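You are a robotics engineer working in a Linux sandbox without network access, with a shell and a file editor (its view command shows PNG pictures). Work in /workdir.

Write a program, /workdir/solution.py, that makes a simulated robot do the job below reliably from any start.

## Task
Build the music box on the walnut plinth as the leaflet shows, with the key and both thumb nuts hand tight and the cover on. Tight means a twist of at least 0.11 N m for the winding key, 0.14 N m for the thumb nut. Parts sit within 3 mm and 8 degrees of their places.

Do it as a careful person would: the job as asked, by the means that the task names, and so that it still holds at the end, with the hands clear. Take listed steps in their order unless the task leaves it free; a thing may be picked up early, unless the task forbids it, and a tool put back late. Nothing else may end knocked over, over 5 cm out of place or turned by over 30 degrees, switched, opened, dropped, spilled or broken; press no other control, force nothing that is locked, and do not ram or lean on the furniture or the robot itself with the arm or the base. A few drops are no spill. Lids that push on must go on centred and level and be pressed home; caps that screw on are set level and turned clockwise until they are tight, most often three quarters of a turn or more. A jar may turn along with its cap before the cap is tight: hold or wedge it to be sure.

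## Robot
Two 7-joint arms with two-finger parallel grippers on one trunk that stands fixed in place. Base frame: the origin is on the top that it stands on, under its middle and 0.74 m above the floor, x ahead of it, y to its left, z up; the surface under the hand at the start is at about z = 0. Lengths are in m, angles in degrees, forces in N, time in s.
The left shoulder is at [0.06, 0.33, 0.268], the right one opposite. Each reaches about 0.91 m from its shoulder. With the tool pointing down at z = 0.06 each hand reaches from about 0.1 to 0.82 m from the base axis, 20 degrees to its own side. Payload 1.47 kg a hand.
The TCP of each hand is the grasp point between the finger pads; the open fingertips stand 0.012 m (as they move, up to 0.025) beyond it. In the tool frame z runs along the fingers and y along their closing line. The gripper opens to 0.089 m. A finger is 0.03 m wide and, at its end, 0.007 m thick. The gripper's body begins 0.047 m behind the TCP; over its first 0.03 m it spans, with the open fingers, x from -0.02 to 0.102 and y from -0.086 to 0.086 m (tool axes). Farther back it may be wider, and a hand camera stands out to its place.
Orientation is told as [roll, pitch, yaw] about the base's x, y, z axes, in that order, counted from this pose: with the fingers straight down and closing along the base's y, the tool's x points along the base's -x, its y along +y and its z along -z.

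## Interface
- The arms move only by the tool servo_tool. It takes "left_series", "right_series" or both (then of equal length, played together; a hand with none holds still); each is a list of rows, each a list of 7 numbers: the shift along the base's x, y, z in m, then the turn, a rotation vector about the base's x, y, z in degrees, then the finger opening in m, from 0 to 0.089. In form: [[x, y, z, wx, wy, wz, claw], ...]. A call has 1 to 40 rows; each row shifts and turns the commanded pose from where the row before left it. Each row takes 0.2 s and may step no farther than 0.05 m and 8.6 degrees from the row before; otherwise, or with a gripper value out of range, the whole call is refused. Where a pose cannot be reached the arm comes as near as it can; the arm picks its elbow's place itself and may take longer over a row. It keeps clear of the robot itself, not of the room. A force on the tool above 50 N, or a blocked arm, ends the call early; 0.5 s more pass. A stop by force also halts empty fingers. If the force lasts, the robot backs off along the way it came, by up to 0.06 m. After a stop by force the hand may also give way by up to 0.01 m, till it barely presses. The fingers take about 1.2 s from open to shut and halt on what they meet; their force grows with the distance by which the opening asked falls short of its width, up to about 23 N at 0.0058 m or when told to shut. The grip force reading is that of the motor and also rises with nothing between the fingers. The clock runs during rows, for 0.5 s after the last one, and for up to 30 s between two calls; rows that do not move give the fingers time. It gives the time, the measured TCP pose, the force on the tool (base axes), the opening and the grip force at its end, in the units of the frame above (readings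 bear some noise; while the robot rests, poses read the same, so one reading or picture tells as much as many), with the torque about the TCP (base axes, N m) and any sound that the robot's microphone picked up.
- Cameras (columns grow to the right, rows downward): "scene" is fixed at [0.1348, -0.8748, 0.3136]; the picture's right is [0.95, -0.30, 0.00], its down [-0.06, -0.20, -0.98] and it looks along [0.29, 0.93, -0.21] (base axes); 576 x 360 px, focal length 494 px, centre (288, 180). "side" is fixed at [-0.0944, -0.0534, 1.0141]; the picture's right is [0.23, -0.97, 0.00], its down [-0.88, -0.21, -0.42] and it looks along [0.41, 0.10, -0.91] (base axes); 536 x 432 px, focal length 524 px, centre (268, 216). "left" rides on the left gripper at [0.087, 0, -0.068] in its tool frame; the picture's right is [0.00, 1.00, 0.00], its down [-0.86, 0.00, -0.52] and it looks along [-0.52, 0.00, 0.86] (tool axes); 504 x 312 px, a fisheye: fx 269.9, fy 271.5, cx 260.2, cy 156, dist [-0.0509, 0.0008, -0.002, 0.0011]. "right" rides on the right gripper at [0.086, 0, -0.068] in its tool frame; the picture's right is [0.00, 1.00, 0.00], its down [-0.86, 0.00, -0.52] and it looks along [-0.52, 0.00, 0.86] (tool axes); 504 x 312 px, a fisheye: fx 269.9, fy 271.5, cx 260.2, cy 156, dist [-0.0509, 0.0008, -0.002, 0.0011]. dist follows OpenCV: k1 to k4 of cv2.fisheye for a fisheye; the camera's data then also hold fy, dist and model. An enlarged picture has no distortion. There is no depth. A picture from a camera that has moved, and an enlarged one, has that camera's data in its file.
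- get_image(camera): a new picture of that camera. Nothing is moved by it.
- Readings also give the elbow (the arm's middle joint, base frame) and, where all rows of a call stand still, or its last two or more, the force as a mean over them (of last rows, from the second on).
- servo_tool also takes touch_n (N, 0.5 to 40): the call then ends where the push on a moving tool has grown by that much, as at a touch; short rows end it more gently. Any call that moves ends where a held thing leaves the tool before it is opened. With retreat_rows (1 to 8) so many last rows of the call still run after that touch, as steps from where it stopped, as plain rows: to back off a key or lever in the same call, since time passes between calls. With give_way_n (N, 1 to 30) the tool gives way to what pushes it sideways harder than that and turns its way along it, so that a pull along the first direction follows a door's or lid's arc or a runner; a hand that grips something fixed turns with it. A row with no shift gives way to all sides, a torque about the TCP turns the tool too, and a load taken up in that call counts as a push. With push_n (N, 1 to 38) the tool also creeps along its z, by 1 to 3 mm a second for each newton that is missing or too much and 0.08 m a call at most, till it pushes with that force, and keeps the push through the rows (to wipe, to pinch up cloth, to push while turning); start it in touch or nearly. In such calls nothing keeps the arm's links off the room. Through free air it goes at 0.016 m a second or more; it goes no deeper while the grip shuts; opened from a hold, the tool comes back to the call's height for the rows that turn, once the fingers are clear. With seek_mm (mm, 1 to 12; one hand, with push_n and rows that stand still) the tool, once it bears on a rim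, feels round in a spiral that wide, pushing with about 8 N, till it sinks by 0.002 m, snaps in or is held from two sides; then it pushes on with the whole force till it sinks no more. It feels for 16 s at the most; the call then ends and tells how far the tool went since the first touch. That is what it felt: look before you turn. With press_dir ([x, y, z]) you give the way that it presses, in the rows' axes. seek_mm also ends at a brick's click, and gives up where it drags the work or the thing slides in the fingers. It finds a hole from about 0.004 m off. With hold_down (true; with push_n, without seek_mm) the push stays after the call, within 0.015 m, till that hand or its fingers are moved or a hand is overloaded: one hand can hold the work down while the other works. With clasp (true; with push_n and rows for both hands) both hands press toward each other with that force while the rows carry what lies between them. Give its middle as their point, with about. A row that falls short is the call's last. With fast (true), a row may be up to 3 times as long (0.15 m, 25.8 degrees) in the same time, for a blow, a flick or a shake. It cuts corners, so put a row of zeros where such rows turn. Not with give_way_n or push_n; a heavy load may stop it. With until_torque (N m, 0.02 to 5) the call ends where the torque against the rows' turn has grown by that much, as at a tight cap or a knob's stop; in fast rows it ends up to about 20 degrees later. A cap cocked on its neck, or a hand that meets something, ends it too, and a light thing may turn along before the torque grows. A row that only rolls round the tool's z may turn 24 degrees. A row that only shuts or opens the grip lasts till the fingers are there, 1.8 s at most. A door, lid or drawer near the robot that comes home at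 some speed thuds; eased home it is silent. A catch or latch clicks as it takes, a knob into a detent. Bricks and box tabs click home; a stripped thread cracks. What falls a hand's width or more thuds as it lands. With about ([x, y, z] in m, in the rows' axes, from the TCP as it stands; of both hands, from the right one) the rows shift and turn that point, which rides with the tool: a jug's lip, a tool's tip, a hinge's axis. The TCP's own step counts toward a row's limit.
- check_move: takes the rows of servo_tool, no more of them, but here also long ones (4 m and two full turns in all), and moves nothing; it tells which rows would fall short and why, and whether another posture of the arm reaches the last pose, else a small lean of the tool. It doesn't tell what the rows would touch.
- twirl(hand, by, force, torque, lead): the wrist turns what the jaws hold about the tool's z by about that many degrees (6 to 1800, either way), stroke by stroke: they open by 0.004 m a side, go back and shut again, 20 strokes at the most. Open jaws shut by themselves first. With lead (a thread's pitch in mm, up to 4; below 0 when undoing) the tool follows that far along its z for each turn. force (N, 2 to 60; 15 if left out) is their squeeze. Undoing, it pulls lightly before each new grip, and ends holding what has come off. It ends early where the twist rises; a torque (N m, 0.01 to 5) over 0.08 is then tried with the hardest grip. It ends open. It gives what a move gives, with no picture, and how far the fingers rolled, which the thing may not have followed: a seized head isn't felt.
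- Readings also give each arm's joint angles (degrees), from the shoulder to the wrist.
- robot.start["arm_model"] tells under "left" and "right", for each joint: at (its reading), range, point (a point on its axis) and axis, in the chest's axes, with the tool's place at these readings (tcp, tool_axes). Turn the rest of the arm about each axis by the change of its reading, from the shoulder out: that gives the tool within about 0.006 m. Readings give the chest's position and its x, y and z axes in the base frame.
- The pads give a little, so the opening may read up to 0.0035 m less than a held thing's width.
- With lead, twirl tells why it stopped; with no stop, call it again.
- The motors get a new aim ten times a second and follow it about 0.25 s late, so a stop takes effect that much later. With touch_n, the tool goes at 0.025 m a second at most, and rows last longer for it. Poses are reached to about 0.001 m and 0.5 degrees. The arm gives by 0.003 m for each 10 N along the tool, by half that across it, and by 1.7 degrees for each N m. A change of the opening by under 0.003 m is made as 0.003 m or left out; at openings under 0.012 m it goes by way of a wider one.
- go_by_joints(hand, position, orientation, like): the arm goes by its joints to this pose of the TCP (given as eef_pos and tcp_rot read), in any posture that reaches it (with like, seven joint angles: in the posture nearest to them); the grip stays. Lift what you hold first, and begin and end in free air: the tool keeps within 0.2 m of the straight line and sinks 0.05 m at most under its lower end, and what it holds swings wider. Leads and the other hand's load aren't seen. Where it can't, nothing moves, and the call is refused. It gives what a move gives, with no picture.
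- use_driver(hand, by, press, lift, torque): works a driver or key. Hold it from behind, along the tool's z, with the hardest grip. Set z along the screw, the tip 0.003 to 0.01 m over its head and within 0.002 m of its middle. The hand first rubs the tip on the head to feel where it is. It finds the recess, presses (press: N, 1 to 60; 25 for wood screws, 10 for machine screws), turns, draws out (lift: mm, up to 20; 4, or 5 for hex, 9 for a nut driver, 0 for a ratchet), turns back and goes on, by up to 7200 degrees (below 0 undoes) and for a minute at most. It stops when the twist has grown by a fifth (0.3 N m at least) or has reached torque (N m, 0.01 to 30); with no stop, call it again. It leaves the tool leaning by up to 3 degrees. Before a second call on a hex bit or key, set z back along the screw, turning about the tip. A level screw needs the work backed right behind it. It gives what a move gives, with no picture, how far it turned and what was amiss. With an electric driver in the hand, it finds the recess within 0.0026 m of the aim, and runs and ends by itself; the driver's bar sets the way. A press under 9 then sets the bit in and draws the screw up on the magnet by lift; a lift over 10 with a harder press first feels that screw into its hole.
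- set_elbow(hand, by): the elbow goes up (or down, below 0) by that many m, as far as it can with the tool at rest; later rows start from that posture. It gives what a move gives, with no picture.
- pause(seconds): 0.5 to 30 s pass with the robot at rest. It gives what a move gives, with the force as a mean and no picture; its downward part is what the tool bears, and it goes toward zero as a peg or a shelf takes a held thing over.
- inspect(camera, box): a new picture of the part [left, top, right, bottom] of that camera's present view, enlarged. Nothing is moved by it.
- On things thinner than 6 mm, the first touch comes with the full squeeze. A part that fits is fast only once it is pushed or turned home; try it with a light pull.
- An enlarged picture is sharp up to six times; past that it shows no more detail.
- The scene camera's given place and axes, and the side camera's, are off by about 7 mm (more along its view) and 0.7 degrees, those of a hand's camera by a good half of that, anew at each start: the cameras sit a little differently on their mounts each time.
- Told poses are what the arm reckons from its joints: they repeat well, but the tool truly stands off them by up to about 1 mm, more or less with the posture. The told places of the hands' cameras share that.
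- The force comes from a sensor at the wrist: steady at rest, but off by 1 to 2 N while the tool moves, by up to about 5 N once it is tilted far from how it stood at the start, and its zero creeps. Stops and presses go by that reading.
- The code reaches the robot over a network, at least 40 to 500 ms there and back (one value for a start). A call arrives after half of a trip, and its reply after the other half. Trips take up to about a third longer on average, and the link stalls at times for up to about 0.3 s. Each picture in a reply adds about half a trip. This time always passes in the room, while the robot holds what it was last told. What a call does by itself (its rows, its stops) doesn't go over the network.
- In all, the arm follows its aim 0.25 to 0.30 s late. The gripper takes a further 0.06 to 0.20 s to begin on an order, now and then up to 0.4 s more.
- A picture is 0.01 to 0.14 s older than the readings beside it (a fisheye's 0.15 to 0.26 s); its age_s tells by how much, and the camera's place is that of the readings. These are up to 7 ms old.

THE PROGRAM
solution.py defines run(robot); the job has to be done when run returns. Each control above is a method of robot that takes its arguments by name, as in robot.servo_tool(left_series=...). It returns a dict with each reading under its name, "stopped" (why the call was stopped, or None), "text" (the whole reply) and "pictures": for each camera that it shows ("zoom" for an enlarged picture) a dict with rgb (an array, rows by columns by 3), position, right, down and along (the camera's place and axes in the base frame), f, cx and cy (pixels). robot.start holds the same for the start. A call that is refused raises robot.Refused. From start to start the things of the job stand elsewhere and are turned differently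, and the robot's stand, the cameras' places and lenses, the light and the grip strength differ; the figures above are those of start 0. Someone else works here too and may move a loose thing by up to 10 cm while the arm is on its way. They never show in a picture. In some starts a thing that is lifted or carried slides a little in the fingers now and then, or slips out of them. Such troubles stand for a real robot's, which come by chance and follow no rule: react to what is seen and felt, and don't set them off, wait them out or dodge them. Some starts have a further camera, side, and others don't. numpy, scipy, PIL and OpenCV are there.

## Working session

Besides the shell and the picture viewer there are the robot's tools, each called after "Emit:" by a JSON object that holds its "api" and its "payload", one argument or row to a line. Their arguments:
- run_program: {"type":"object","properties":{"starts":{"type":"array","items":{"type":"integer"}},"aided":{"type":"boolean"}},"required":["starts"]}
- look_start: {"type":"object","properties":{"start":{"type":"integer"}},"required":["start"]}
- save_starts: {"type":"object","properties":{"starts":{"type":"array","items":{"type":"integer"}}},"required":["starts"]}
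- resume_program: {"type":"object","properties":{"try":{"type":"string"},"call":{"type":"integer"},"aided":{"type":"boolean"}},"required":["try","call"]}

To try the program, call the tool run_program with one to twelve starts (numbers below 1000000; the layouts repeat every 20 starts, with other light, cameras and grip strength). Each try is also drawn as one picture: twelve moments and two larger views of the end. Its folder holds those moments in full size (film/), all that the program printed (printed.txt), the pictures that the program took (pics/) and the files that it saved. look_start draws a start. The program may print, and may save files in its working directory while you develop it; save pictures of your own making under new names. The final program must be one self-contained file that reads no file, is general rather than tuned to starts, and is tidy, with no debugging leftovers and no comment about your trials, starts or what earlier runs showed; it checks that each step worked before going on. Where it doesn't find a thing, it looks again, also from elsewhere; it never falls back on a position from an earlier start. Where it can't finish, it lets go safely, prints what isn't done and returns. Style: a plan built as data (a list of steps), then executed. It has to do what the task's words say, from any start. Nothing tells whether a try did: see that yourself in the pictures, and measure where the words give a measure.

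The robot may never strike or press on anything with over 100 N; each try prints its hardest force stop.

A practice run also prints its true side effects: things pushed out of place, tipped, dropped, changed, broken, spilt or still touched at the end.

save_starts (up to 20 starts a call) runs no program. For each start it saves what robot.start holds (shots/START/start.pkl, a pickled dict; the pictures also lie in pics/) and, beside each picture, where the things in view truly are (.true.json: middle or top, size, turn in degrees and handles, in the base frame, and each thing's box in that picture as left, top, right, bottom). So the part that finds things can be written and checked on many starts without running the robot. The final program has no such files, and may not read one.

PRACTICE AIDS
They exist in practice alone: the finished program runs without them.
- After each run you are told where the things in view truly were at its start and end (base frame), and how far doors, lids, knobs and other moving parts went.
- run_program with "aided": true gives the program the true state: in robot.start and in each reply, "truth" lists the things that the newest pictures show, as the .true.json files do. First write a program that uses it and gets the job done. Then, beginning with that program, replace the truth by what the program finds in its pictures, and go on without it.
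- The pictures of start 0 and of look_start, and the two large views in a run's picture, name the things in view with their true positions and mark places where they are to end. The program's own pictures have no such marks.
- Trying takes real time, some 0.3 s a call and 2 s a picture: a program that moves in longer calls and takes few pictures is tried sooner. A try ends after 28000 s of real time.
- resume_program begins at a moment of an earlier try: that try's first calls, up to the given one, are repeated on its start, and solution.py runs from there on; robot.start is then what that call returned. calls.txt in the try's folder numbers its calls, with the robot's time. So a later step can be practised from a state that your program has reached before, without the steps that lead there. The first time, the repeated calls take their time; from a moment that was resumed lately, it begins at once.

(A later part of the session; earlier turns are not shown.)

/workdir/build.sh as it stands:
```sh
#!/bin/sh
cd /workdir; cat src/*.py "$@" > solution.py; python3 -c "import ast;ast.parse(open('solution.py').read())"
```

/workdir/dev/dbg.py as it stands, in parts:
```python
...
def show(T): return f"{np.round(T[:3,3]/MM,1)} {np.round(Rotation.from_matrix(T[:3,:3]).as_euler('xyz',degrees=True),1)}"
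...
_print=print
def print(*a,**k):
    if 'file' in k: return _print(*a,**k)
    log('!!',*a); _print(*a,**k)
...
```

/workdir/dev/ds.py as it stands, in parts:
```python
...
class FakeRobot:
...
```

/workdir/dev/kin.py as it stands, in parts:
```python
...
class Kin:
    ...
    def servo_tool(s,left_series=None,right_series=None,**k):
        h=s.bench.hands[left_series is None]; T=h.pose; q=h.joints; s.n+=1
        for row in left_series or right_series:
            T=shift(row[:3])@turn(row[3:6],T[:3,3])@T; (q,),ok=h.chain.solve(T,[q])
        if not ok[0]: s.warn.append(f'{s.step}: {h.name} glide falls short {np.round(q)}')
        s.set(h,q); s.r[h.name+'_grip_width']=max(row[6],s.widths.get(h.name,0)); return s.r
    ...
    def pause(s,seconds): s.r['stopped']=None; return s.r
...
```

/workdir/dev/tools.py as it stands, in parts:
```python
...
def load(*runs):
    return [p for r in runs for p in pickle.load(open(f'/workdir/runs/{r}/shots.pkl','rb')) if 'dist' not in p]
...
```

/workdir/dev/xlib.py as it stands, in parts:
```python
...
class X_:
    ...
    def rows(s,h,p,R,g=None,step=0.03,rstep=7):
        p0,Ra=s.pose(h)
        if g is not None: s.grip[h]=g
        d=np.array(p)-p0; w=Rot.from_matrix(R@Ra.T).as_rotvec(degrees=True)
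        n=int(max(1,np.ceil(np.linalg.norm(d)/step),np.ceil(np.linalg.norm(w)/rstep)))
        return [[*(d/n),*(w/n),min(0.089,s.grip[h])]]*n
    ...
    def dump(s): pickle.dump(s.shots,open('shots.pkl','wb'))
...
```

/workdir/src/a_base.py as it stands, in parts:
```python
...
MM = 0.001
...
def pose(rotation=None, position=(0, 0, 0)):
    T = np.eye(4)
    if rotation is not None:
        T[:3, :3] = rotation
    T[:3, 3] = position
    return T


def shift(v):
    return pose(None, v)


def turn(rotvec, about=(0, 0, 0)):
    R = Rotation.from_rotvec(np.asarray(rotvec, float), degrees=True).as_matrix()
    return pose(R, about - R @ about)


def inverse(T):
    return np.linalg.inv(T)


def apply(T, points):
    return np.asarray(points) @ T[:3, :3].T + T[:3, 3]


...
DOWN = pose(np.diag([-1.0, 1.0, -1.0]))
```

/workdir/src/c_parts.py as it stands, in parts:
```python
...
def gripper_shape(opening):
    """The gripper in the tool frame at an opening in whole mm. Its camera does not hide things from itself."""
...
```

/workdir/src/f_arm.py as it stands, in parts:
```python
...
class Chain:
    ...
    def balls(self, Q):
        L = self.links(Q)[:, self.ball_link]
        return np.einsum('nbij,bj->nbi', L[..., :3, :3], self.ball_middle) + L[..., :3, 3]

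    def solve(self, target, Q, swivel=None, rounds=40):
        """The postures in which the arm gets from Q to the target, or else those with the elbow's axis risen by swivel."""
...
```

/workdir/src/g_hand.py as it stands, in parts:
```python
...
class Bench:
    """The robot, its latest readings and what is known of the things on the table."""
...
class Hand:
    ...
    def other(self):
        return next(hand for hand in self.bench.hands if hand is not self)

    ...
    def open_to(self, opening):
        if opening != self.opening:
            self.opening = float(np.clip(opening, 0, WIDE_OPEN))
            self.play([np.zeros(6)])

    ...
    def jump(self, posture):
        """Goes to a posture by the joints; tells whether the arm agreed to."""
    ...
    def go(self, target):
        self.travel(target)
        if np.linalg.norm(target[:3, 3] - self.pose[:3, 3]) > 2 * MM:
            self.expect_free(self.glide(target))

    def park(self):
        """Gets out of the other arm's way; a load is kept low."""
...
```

```bash
cd /workdir && cat > dev/x14.py <<'E'
import re
exec(open('/workdir/dev/ds.py').read())
b=Bench(FakeRobot('/workdir/runs/034_start0')); P=pickle.load(open('/workdir/runs/034_start0/probe.pkl','rb')); C=np.array([0.06,0.33,0]); rows=[]
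for p in P:
    m=re.search(r'\(row (\d+): (.*?); short by (\S+) m',p['text'])
    if not m: print('free',p['hi'],p['az'],p['lean'],p['yaw'],p['z']); continue
    k=int(m[1]); h=b.hands[p['hi']]; T=shift(Z*(p['z']-0.17)-p['d']*(0.004*(k-1)-float(m[3])))@p['T']
    q=p['q'][None]
    for s in np.linspace(0,1,8): q,ok=h.chain.solve(pose(T[:3,:3],p['T'][:3,3]*(1-s)+T[:3,3]*s),q)
    G=apply(T,gripper_shape(round(p['op']/MM)).frame); r=np.hypot(*(G-C)[:,:2].T); i=r.argmin()
    A=h.chain.balls(q)[0]; c=h.chain; rb=np.hypot(*(A-C)[:,:2].T)-c.ball_radius; rb[(c.ball_link<3)|(A[:,2]>0.3)]=9; j=rb.argmin()
    low=G[:,2]<0.11
    rows.append((p,k,m[2],T,q[0]))
    print(p['hi'],p['az'],p['lean'],p['yaw'],p['z'],p['op'],k,m[2][-9:],'tcp %.0f'%(1e3*np.hypot(*(T[:3,3]-C)[:2])),'shape %.0f z %.0f'%(r[i]*1e3,G[i,2]*1e3),np.round(apply(inverse(T),G[i])/MM).astype(int),'ball',j,'%.0f'%(rb[j]*1e3),'q4 %.0f'%q[0,3]) if p['az'] in (0,-60) else None
pickle.dump(rows,open('/tmp/probe.pkl','wb'))
E
python3 dev/x14.py | sed -E 's/ +/ /g'
```

```text
0 0 30 0 0.03 0.035 21 ot's body tcp 125 shape 73 z 132 [ 96 0 -62] ball 34 65 q4 168
0 0 30 0 0.03 0.08 21 ot's body tcp 125 shape 73 z 132 [ 96 0 -62] ball 34 65 q4 168
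0 0 30 0 0.07 0.035 23 ot's body tcp 116 shape 64 z 172 [ 96 0 -62] ball 34 56 q4 169
0 0 30 0 0.12 0.035 21 ot's body tcp 124 shape 72 z 222 [ 96 0 -62] ball 34 64 q4 164
0 0 30 90 0.03 0.035 18 ot's body tcp 137 shape 104 z 21 [ 1 24 24] ball 38 75 q4 169
0 0 30 90 0.03 0.08 18 ot's body tcp 137 shape 89 z 40 [ 1 47 15] ball 38 75 q4 169
0 0 30 90 0.07 0.035 18 ot's body tcp 134 shape 101 z 61 [ 1 24 24] ball 38 72 q4 168
0 0 30 90 0.12 0.035 21 ot's body tcp 123 shape 90 z 111 [ 1 24 24] ball 38 61 q4 167
0 0 30 180 0.03 0.035 31 ot's body tcp 83 shape 60 z 17 [-15 -17 24] ball 40 59 q4 179
0 0 30 180 0.03 0.08 31 ot's body tcp 83 shape 72 z 123 [-56 1 -75] ball 40 59 q4 179
0 0 30 180 0.07 0.035 31 ot's body tcp 87 shape 64 z 57 [-15 -17 24] ball 40 63 q4 177
0 0 30 180 0.12 0.035 33 ot's body tcp 76 shape 54 z 107 [-15 -17 24] ball 40 52 q4 174
0 0 30 270 0.03 0.035 18 ot's body tcp 138 shape 105 z 21 [ -1 -25 24] ball 39 76 q4 169
0 0 30 270 0.03 0.08 18 ot's body tcp 138 shape 90 z 40 [ -1 -47 15] ball 39 76 q4 169
0 0 30 270 0.07 0.035 18 ot's body tcp 135 shape 102 z 61 [ -1 -24 24] ball 39 73 q4 168
0 0 30 270 0.12 0.035 21 ot's body tcp 124 shape 91 z 111 [ -1 -24 24] ball 39 62 q4 167
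0 0 45 0 0.03 0.035 28 ot's body tcp 95 shape 69 z 23 [15 17 24] ball 34 63 q4 164
0 0 45 0 0.03 0.08 28 ot's body tcp 95 shape 71 z 141 [ 96 0 -62] ball 34 63 q4 164
0 0 45 0 0.07 0.035 31 ot's body tcp 87 shape 62 z 63 [15 18 24] ball 34 55 q4 165
0 0 45 0 0.12 0.035 32 ot's body tcp 80 shape 55 z 113 [15 18 24] ball 34 48 q4 164
0 0 45 90 0.03 0.035 20 ot's body tcp 129 shape 94 z 30 [-1 24 24] ball 38 77 q4 158
0 0 45 90 0.03 0.08 20 ot's body tcp 129 shape 85 z 52 [-1 47 15] ball 38 77 q4 158
0 0 45 90 0.07 0.035 23 ot's body tcp 118 shape 83 z 70 [-1 24 24] ball 38 66 q4 160
0 0 45 90 0.12 0.035 23 ot's body tcp 116 shape 81 z 120 [-1 24 24] ball 38 64 q4 158
0 0 45 180 0.03 0.035 31 ot's body tcp 85 shape 59 z 23 [-15 17 24] ball 40 59 q4 167
0 0 45 180 0.03 0.08 31 ot's body tcp 85 shape 75 z 29 [-15 40 15] ball 40 59 q4 167
0 0 45 180 0.07 0.035 31 ot's body tcp 87 shape 61 z 63 [-15 17 24] ball 40 61 q4 166
0 0 45 180 0.12 0.035 33 ot's body tcp 76 shape 51 z 113 [-15 18 24] ball 40 50 q4 166
0 0 45 270 0.03 0.035 20 ot's body tcp 129 shape 95 z 30 [ 1 -24 24] ball 39 77 q4 159
0 0 45 270 0.03 0.08 20 ot's body tcp 129 shape 85 z 52 [ 1 -47 15] ball 39 77 q4 159
0 0 45 270 0.07 0.035 23 ot's body tcp 118 shape 84 z 70 [ 1 -24 24] ball 39 66 q4 160
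0 0 45 270 0.12 0.035 23 ot's body tcp 116 shape 82 z 120 [ 1 -24 24] ball 39 64 q4 159
1 -60 0 0 0.03 0.035 9 ot's body tcp 173 shape 65 z 116 [109 0 -85] ball 34 66 q4 118
1 -60 0 0 0.03 0.08 9 ot's body tcp 173 shape 65 z 116 [109 0 -85] ball 34 66 q4 118
1 -60 0 0 0.07 0.035 9 ot's body tcp 173 shape 65 z 156 [109 0 -85] ball 34 66 q4 117
1 -60 0 0 0.12 0.035 8 other arm tcp 176 shape 68 z 206 [109 0 -85] ball 34 69 q4 116
1 -60 0 90 0.03 0.035 13 ot's body tcp 158 shape 94 z 81 [ 0 64 -51] ball 36 70 q4 114
1 -60 0 90 0.03 0.08 13 ot's body tcp 158 shape 76 z 105 [ 2 83 -75] ball 36 70 q4 114
1 -60 0 90 0.07 0.035 14 ot's body tcp 151 shape 87 z 121 [ 0 64 -51] ball 36 63 q4 112
1 -60 0 90 0.12 0.035 13 other arm tcp 156 shape 92 z 171 [ 0 64 -51] ball 36 68 q4 111
1 -60 0 180 0.03 0.035 22 ot's body tcp 120 shape 64 z 145 [ -56 -1 -115] ball 33 45 q4 107
1 -60 0 180 0.03 0.08 22 ot's body tcp 120 shape 64 z 145 [ -56 -1 -115] ball 33 45 q4 107
1 -60 0 180 0.07 0.035 21 other arm tcp 126 shape 70 z 185 [ -56 -1 -115] ball 33 51 q4 108
1 -60 0 180 0.12 0.035 21 other arm tcp 124 shape 68 z 235 [ -56 -1 -115] ball 33 49 q4 105
1 -60 0 270 0.03 0.035 13 ot's body tcp 159 shape 95 z 82 [ 0 -64 -51] ball 37 71 q4 115
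1 -60 0 270 0.03 0.08 13 ot's body tcp 159 shape 77 z 94 [ 0 -83 -63] ball 37 71 q4 115
1 -60 0 270 0.07 0.035 14 ot's body tcp 152 shape 88 z 122 [ 0 -64 -51] ball 37 64 q4 113
1 -60 0 270 0.12 0.035 13 other arm tcp 156 shape 92 z 172 [ 0 -64 -51] ball 37 68 q4 112
1 -60 20 0 0.03 0.035 18 ot's body tcp 138 shape 64 z 147 [109 0 -85] ball 34 60 q4 125
1 -60 20 0 0.03 0.08 18 ot's body tcp 138 shape 64 z 147 [109 0 -85] ball 34 60 q4 125
1 -60 20 0 0.07 0.035 16 other arm tcp 143 shape 69 z 187 [109 0 -85] ball 34 65 q4 126
1 -60 20 0 0.12 0.035 18 other arm tcp 136 shape 62 z 237 [109 0 -85] ball 34 58 q4 124
1 -60 20 90 0.03 0.035 19 ot's body tcp 133 shape 90 z 100 [ 0 64 -51] ball 38 65 q4 124
1 -60 20 90 0.03 0.08 19 ot's body tcp 133 shape 77 z 117 [ 0 83 -63] ball 38 65 q4 124
1 -60 20 90 0.07 0.035 19 ot's body tcp 133 shape 90 z 140 [ 0 64 -51] ball 38 65 q4 124
1 -60 20 90 0.12 0.035 20 other arm tcp 128 shape 85 z 190 [ 0 64 -51] ball 38 60 q4 122
1 -60 20 180 0.03 0.035 30 ot's body tcp 90 shape 63 z 119 [-56 -1 -75] ball 33 52 q4 117
1 -60 20 180 0.03 0.08 30 ot's body tcp 90 shape 63 z 119 [-56 -1 -75] ball 33 52 q4 117
1 -60 20 180 0.07 0.035 30 ot's body tcp 89 shape 62 z 159 [-56 -1 -75] ball 33 51 q4 117
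1 -60 20 180 0.12 0.035 30 other arm tcp 88 shape 61 z 209 [-56 -1 -75] ball 33 50 q4 116
1 -60 20 270 0.03 0.035 19 ot's body tcp 133 shape 90 z 100 [ 0 -64 -51] ball 39 65 q4 124
1 -60 20 270 0.03 0.08 19 ot's body tcp 133 shape 77 z 118 [ 0 -83 -63] ball 39 65 q4 124
1 -60 20 270 0.07 0.035 19 ot's body tcp 133 shape 90 z 140 [ 0 -64 -51] ball 39 65 q4 124
1 -60 20 270 0.12 0.035 20 other arm tcp 128 shape 85 z 190 [ 0 -64 -51] ball 39 60 q4 122
```

```bash
cd /workdir && python3 - <<'E'
import pickle,numpy as np
P=pickle.load(open('runs/034_start0/probe.pkl','rb'))
for p in P:
    if (p['hi'],p['az'],p['lean'],p['yaw'],p['z'],p['op'])==(0,0,30,180,0.07,0.035): print(p['q'],p['T'].round(3),p['text'][-170:])
for d in ('034_start0','032_start216','032_start219','032_start203'):
    S=pickle.load(open(f'runs/{d}/start.pkl','rb')); print(S['chest position'],S['chest axes'][0],S['arm_model']['left']['point'][:2])
E
cat > dev/r2.py <<'E'

def run(robot):
    bench=Bench(robot); h=bench.hands[0]; h.other.park()
    h.go(shift((0.26,0.33,0.17))@turn(Y*30)@turn(Z*180)@DOWN)
    h.jump(np.array([-1.,-41,0,169,0,82,0])); h.open_to(0.035); _print(h.joints,show(h.pose))
    for rows in ([[0,0,-0.005,0,0,0,0.035]]*18,[[0.02,0,0,0,0,0,0.035],[0,0,-0.09,0,0,0,0.035]]+[[-0.003,0,0,0,0,0,0.035]]*20):
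        _print(robot.check_move(left_series=rows)['text'])
    r=robot.servo_tool(left_series=[[0,0,-0.005,0,0,0,0.035]]*10); _print(r['text'][:300],r['left_eef_pos'],r['left_joint angles'])
E
./build.sh dev/dbg.py dev/r2.py
```

```text
[-14.8 -23.6  13.8 148.5   4.   84.6  -5.1] [[ 0.866  0.001 -0.5    0.26 ]
 [-0.002 -1.    -0.004  0.33 ]
 [-0.5    0.005 -0.866  0.17 ]
 [ 0.     0.     0.     1.   ]] w 31, 32, 33, 34, 35, 36, 37, 38, 39, 40 (row 31: the arm would meet the robot's body; short by 0.007 m and 0.0 degrees; no clear posture reaches the last pose from here)
[0.0001, 0.0, 0.2682] [1.0, -0.0002, 0.0] [[0.06, 0.33, 0.0], [0.06, 0.33, 0.0]]
[0.0, -0.0, 0.268] [1.0, -0.0002, 0.0] [[0.06, 0.33, 0.0], [0.06, 0.33, 0.0]]
[-0.0, -0.0001, 0.268] [1.0, 0.0, 0.0] [[0.06, 0.33, 0.0], [0.06, 0.33, 0.0]]
[-0.0, 0.0001, 0.268] [1.0, -0.0002, 0.0] [[0.06, 0.33, 0.0], [0.06, 0.33, 0.0]]
```

Emit:
{"api": "run_program", "payload": {
  "starts": [0],
  "aided": true
}}

```text
start 0: the program ran to its end; ended at 15 s after 7 calls; force stops 0; side effects: none; picture: runs/035_start0/film.png
truly, at the start (base frame, m): walnut plinth middle [0.321, -0.014, 0.03], turned -104.0 degrees; bedplate middle [0.404, 0.207, 0.025], turned 14.0 degrees; spring barrel middle [0.218, 0.292, 0.013], turned 134.0 degrees; pinned cylinder middle [0.323, -0.225, 0.024], turned -90.0 degrees; fan governor middle [0.21, 0.359, 0.017], turned 83.0 degrees; steel comb middle [0.324, -0.328, 0.021], turned -90.0 degrees; clear cover middle [0.417, -0.278, 0.047], turned 89.0 degrees; winding key middle [0.25, 0.158, 0.013], turned -56.0 degrees; thumb nut middle [0.277, -0.226, 0.017], turned 29.0 degrees; thumb nut middle [0.26, -0.31, 0.017], turned -90.0 degrees; music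 box leaflet middle [0.608, -0.069, 0.133], turned -88.0 degrees; movement board middle [0.325, 0.22, 0.009], turned -90.0 degrees; cover board middle [0.345, -0.27, 0.016], turned -90.0 degrees; pen pot middle [0.65, 0.48, 0.049], turned -70.0 degrees
truly, at the end (base frame, m): walnut plinth middle [0.321, -0.014, 0.03], turned -104.0 degrees; bedplate middle [0.404, 0.207, 0.025], turned 14.0 degrees; spring barrel middle [0.218, 0.292, 0.013], turned 134.0 degrees; pinned cylinder middle [0.323, -0.225, 0.024], turned -90.0 degrees; fan governor middle [0.21, 0.359, 0.017], turned 83.0 degrees; steel comb middle [0.324, -0.328, 0.021], turned -90.0 degrees; clear cover middle [0.417, -0.278, 0.047], turned 89.0 degrees; winding key middle [0.25, 0.158, 0.013], turned -56.0 degrees; thumb nut middle [0.277, -0.226, 0.017], turned 29.0 degrees; thumb nut middle [0.26, -0.31, 0.017], turned -90.0 degrees; movement board middle [0.325, 0.22, 0.009], turned -90.0 degrees
[ -1.  -40.8   0.1 168.9   0.   82.    0.1] [167.8 331.8 122.3] [-179.9   30.     1. ]
every row is in reach
left hand would fall short: row 13, 14, 15, 16, 17, 18, 19, 20, 21, 22 (row 13: the arm would meet the robot's body; short by 0.004 m and 0.0 degrees; no clear posture reaches the last pose from here)
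time_s: 14.6
left_eef_pos: [0.1674, 0.3323, 0.0722]
left_tcp_rot: [-0.1, -30.1, -179.0]
left_force: [0.0, 0.2, 0.6]
left_wrist_torque: [-0.01, -0.02, 0.02]
left_grip_width: 0.035
left_grasp_force: 0.1
left_joint angles: [-1.0, -31.2, 0.1, 173.1, -0.1, 68.1, 0.0]
left_elbow: [-0.0469, 0.3281, 0.5461] [0.1674, 0.3323, 0.0722] [-1.0, -31.2, 0.1, 173.1, -0.1, 68.1, 0.0]
```

Emit:
{"api": "run_program", "payload": {
  "starts": [216],
  "aided": true
}}

```text
start 216: the program ran to its end; ended at 14 s after 7 calls; force stops 0; side effects: none; picture: runs/036_start216/film.png
truly, at the start (base frame, m): walnut plinth middle [0.277, -0.009, 0.03], turned -102.0 degrees; bedplate middle [0.356, 0.252, 0.026], turned -145.0 degrees; spring barrel middle [0.108, 0.213, 0.008], turned 31.0 degrees; pinned cylinder middle [0.301, -0.129, 0.011], turned -161.0 degrees; fan governor middle [0.159, 0.332, 0.007], turned 2.0 degrees; steel comb middle [0.281, -0.347, 0.021], turned -91.0 degrees; clear cover middle [0.425, -0.362, 0.046], turned -31.0 degrees; winding key middle [0.23, 0.147, 0.013], turned -46.0 degrees; thumb nut middle [0.201, -0.145, 0.009], turned 79.0 degrees; thumb nut middle [0.217, -0.327, 0.017], turned -91.0 degrees; movement board middle [0.285, 0.241, 0.009], turned -86.0 degrees; music box leaflet middle [0.566, 0.03, 0.133], turned -90.0 degrees; cover board middle [0.303, -0.289, 0.016], turned -91.0 degrees; pen pot middle [0.6, 0.48, 0.049], turned -70.0 degrees
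truly, at the end (base frame, m): walnut plinth middle [0.277, -0.009, 0.03], turned -102.0 degrees; bedplate middle [0.356, 0.252, 0.026], turned -145.0 degrees; spring barrel middle [0.108, 0.213, 0.008], turned 31.0 degrees; pinned cylinder middle [0.301, -0.129, 0.011], turned -161.0 degrees; fan governor middle [0.159, 0.332, 0.007], turned 2.0 degrees; steel comb middle [0.281, -0.347, 0.021], turned -91.0 degrees; clear cover middle [0.425, -0.362, 0.046], turned -31.0 degrees; winding key middle [0.23, 0.147, 0.013], turned -46.0 degrees; thumb nut middle [0.201, -0.145, 0.009], turned 79.0 degrees; thumb nut middle [0.217, -0.327, 0.017], turned -91.0 degrees; movement board middle [0.285, 0.241, 0.009], turned -86.0 degrees
[  0.  -40.8  -1.  168.9  -0.6  81.9   0.7] [167.5 332.  121.9] [-179.9   30.1    1. ]
every row is in reach
left hand would fall short: row 13, 14, 15, 16, 17, 18, 19, 20, 21, 22 (row 13: the arm would meet the robot's body; short by 0.004 m and 0.0 degrees; no clear posture reaches the last pose from here)
time_s: 13.5
left_eef_pos: [0.1675, 0.3317, 0.072]
left_tcp_rot: [-0.1, -30.1, -179.0]
left_force: [0.2, 0.1, -0.1]
left_wrist_torque: [-0.01, 0.04, 0.0]
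left_grip_width: 0.0352
left_grasp_force: 0.0
left_joint angles: [0.1, -31.0, -1.1, 173.1, -0.6, 68.1, 0.6]
left_elbow: [-0.0461, 0.3309, 0.546]
r [0.1675, 0.3317, 0.072] [0.1, -31.0, -1.1, 173.1, -0.6, 68.1, 0.6]
```

```bash
cd /workdir && cat > dev/r2.py <<'E'

def run(robot):
    r=robot.pause(seconds=0.5); _print(r['text'])
    for rows in ([[0,0,-0.005,0,0,0,0.035]]*18,[[0,0,-0.0046,0,0,0,0.0355]]*15,[[0.02,0,0,0,0,0,0.035],[0,0,-0.09,0,0,0,0.035]]+[[-0.003,0,0,0,0,0,0.035]]*20):
        _print(robot.check_move(left_series=rows)['text'])
    r=robot.servo_tool(left_series=[[0,0,-0.005,0,0,0,0.035]]*10); _print(r['text'])
E
./build.sh dev/dbg.py dev/r2.py
```

```text
(no output)
```

Emit:
{"api": "resume_program", "payload": {
  "try": "032_start216",
  "call": 574,
  "aided": true
}}

```text
start 216: the program ran to its end; ended at 1155 s after 5 calls; force stops 3, the hardest at 78 N; side effects: none; picture: runs/037_start216/film.png
truly, at the start (base frame, m): walnut plinth middle [0.277, -0.009, 0.03], turned -102.0 degrees; bedplate middle [0.356, 0.252, 0.026], turned -145.0 degrees; spring barrel middle [0.108, 0.213, 0.008], turned 31.0 degrees; pinned cylinder middle [0.301, -0.129, 0.011], turned -161.0 degrees; fan governor middle [0.159, 0.332, 0.007], turned 2.0 degrees; steel comb middle [0.281, -0.347, 0.021], turned -91.0 degrees; clear cover middle [0.425, -0.362, 0.046], turned -31.0 degrees; winding key middle [0.23, 0.147, 0.013], turned -46.0 degrees; thumb nut middle [0.201, -0.145, 0.009], turned 79.0 degrees; thumb nut middle [0.217, -0.327, 0.017], turned -91.0 degrees; movement board middle [0.285, 0.241, 0.009], turned -86.0 degrees; music box leaflet middle [0.566, 0.03, 0.133], turned -90.0 degrees; cover board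 middle [0.303, -0.289, 0.016], turned -91.0 degrees; pen pot middle [0.6, 0.48, 0.049], turned -70.0 degrees
truly, at the end (base frame, m): walnut plinth middle [0.276, -0.009, 0.03], turned -102.0 degrees; bedplate middle [0.277, -0.009, 0.039], turned -103.0 degrees; spring barrel middle [0.296, 0.042, 0.038], turned 153.0 degrees; pinned cylinder middle [0.286, -0.022, 0.046], turned -103.0 degrees; fan governor middle [0.159, 0.332, 0.007], turned 2.0 degrees; steel comb middle [0.281, -0.347, 0.021], turned -91.0 degrees; clear cover middle [0.424, -0.395, 0.044], turned -27.0 degrees; winding key middle [0.296, 0.042, 0.057], turned 46.0 degrees; thumb nut middle [0.201, -0.145, 0.009], turned 79.0 degrees; thumb nut middle [0.217, -0.328, 0.017], turned -91.0 degrees; movement board middle [0.285, 0.241, 0.009], turned -86.0 degrees
time_s: 1152.2
left_eef_pos: [0.1673, 0.332, 0.1239]
left_tcp_rot: [0.0, -30.2, -177.9]
left_force: [0.4, 0.0, 0.1]
left_mean force: [0.32, 0.03, 0.13]
left_wrist_torque: [0.0, 0.05, 0.02]
left_grip_width: 0.036
left_grasp_force: 0.0
left_joint angles: [-1.8, -40.9, 0.1, 168.7, 0.3, 82.4, 0.3]
left_elbow: [-0.092, 0.325, 0.5239]
right_eef_pos: [0.4469, -0.3303, 0.5524]
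right_tcp_rot: [-0.1, 0.0, -179.9]
right_force: [-0.2, 0.0, 0.2]
right_mean force: [-0.18, -0.03, 0.16]
right_wrist_torque: [0.0, -0.02, 0.02]
right_grip_width: 0.0888
right_grasp_force: 0.0
right_joint angles: [74.4, 0.0, -74.4, 60.0, 0.0, 119.9, -0.1]
right_elbow: [0.1121, -0.33, 0.5609]
chest position: [0.0, -0.0, 0.268]
chest axes: [[1.0, 0.0, 0.0], [0.0, 1.0, 0.0], [0.0, 0.0, 1.0]]
stops so far: 3, the hardest at 78 N
every row is in reach
every row is in reach
left hand would fall short: row 13, 14, 15, 16, 17, 18, 19, 20, 21, 22 (row 13: the arm would meet the robot's body; short by 0.005 m and 0.0 degrees; no clear posture reaches the last pose from here)
time_s: 1155.2
left_eef_pos: [0.1671, 0.332, 0.0737]
left_tcp_rot: [0.0, -30.3, -177.9]
left_force: [0.4, -0.1, 0.2]
left_wrist_torque: [0.01, 0.03, 0.02]
left_grip_width: 0.036
left_grasp_force: 0.1
left_joint angles: [-1.8, -31.3, 0.1, 173.0, 0.4, 68.6, 0.2]
left_elbow: [-0.0469, 0.3269, 0.5458]
right_eef_pos: [0.4469, -0.3303, 0.5525]
right_tcp_rot: [-0.1, 0.1, -179.9]
right_force: [-0.1, 0.0, 0.1]
right_wrist_torque: [0.01, -0.01, 0.02]
right_grip_width: 0.0888
right_grasp_force: 0.0
right_joint angles: [74.4, 0.0, -74.4, 60.1, 0.0, 119.9, -0.1]
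right_elbow: [0.1121, -0.33, 0.5609]
left joints allow a turn about the tool's z of: [0.0, 0.0]
chest position: [0.0, -0.0, 0.268]
chest axes: [[1.0, 0.0, 0.0], [0.0, 1.0, 0.0], [0.0, 0.0, 1.0]]
stops so far: 3, the hardest at 78 N
```

```bash
cd /workdir; for d in runs/030* runs/031* runs/032*; do echo $d $(grep -oE 'hardest[a-z ,:]* [0-9]+ N' $d/log.txt | sort | uniq -c | tr '\n' ' '); done; grep -hE 'stopped in row|stopped \(' runs/03[012]*/log.txt | sed -E 's/.*(stopped.{0,75}).*/\1/; s/row [0-9]+//; s/(left|right) hand//' | cut -c1-60 | sort | uniq -c | sort -rn | head; sed -n '555,575p' runs/032_start216/calls.txt | tr '\n' ';'
```

```text
runs/030_start100
runs/030_start101
runs/030_start104
runs/030_start111 215 hardest press of base, trunk or arm so far: 79 N
runs/031_start100
runs/031_start101
runs/032_start200
runs/032_start203 401 hardest press of base, trunk or arm so far: 38 N
runs/032_start207
runs/032_start211
runs/032_start216
runs/032_start219
     30 stopped in  (): the force on the tool changed by as muc stop
     22 stopped in  (): the force on the tool changed by as muc
     19 stopped in  (): the force on the tool changed by as much sto
     17 stopped in  (): the force on the tool changed by as mu stops
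     16 stopped in  (): the force on the tool changed by as mu
     15 stopped in  (): the force on the tool changed by as much
     10 stopped in  (): the force on the tool changed by as muc hard
      7 stopped in  (): the force on the tool changed by as much hea
      7 stopped in  (): the force on the tool changed by as muc head
      7 stopped in  (): the force on the tool changed by as mu head 
555 1126.9 s servo_tool;556 1128.0 s pause;557 1128.1 s inspect;558 1132.4 s go_by_joints;559 1133.5 s pause;560 1133.6 s inspect;561 1139.5 s go_by_joints;562 1140.6 s pause;563 1140.7 s inspect;564 1143.7 s go_by_joints;565 1144.8 s pause;566 1144.9 s inspect;567 1148.0 s go_by_joints;568 1149.1 s pause;569 1149.2 s inspect;570 1151.4 s go_by_joints;571 1152.5 s pause;572 1152.6 s inspect;573 1166.8 s go_by_joints;574 1168.5 s servo_tool;575 1170.2 s servo_tool;
```

```bash
cd /workdir && cat dev/x5.py | head -40
```

```text
__name__='x'; exec(open('/workdir/dev/kin.py').read())
W=lambda *a: sys.stdout.write(' '.join(map(str,a))+'\n')
def why(self,q,whole=True,alone=False):
    chain,other,bench=self.chain,self.other.chain,self.bench
    B=chain.balls(q[None])[0]; r=chain.ball_radius; link=chain.ball_link; x,y,z=B.T
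    O=other.balls((PARKED if alone else self.other.joints)[None])[0]
    own=np.linalg.norm(B[:,None]-B[None,link<3],axis=-1)-(r+0.012*(link==0))[link<3]
    D=np.linalg.norm(B[:,None]-O,axis=-1)-other.ball_radius
    terms={'wallL':bench.sides[1]-y,'wallR':y-bench.sides[0],'trunk':np.hypot(x+0.2*z-0.01,y)-0.055,'other':D.min(1),'own':own.min(1)+(link<5),'table':z+(link==6)*(not whole)}
    names={id(t.shape):n for n,t in bench.things.items()}
    for k,(sh,T) in enumerate(bench.standing()): terms[names.get(id(sh),'foot%d'%k)]=sh.hull.distance(apply(inverse(T),B))+(link==6)*(not whole)
    v={k:np.where(link>0,t-r,9) for k,t in terms.items()}; k=min(v,key=lambda k:v[k].min())
    return f'{k} link{link[v[k].argmin()]} {v[k].min()*1e3:.0f}'+(f' vs link{other.ball_link[D[v[k].argmin()].argmin()]}' if k=='other' else '')
_travel=Hand.travel
def travel(self,target,least=0.0):
    try: _travel(self,target,least)
    except NoWay:
        if least or self.held:
            W(self.bench.robot.step,self.name,'held',self.held and self.held.name,show(target),'least',least,'q',self.joints.round(),why(self,self.joints),'other q',self.other.joints.round())
            Q,c=self.postures(target,rise=least); W('postures',len(Q),[(q.round().tolist(),why(self,q,False)) for q in Q[:3]])
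            ends=self.ends_over(target,least); W('ends',len(ends),[(round(c,1),q.round().tolist(),why(self,q)) for c,q in ends[:4]])
            ups=self.ways_up(self.pose,self.joints[None],np.zeros(1)); W('ups',len(ups),[(round(c,1),q.round().tolist(),why(self,q)) for c,q in ups[:4]])
            if ends and ups:
                path=np.linspace(ups[-1][1],ends[0][1],12); W([why(self,q) for q in path],self.load_clears(path))
            sys.exit()
        raise
Hand.travel=travel
_set=Kin.set
def kset(s,h,q):
    q0=h.joints; _set(s,h,q)
    if h.room(q[None],False)[0]<0: W('ROOM',s.step,h.name,q0.round(),q.round(),why(h,q,False),show(h.pose),[f.name for f in __import__('traceback').extract_stack()[-10:-3]])
Kin.set=kset
_park=Hand.park
def park(self):
    q=self.joints; _park(self)
    if not self.parked:
        W(self.bench.robot.step,'PARK FAILS',self.name,q.round(),why(self,q),'now',self.joints.round(),why(self,self.joints),'other',self.other.joints.round())
        path=np.linspace(self.joints,[*PARKED[:6],90],12); W([why(self,q) for q in path]); sys.exit()
Hand.park=park
if __name__=='x' and len(sys.argv)>1 and sys.argv[0].endswith('x5.py'): simulate(int(sys.argv[1]))
```

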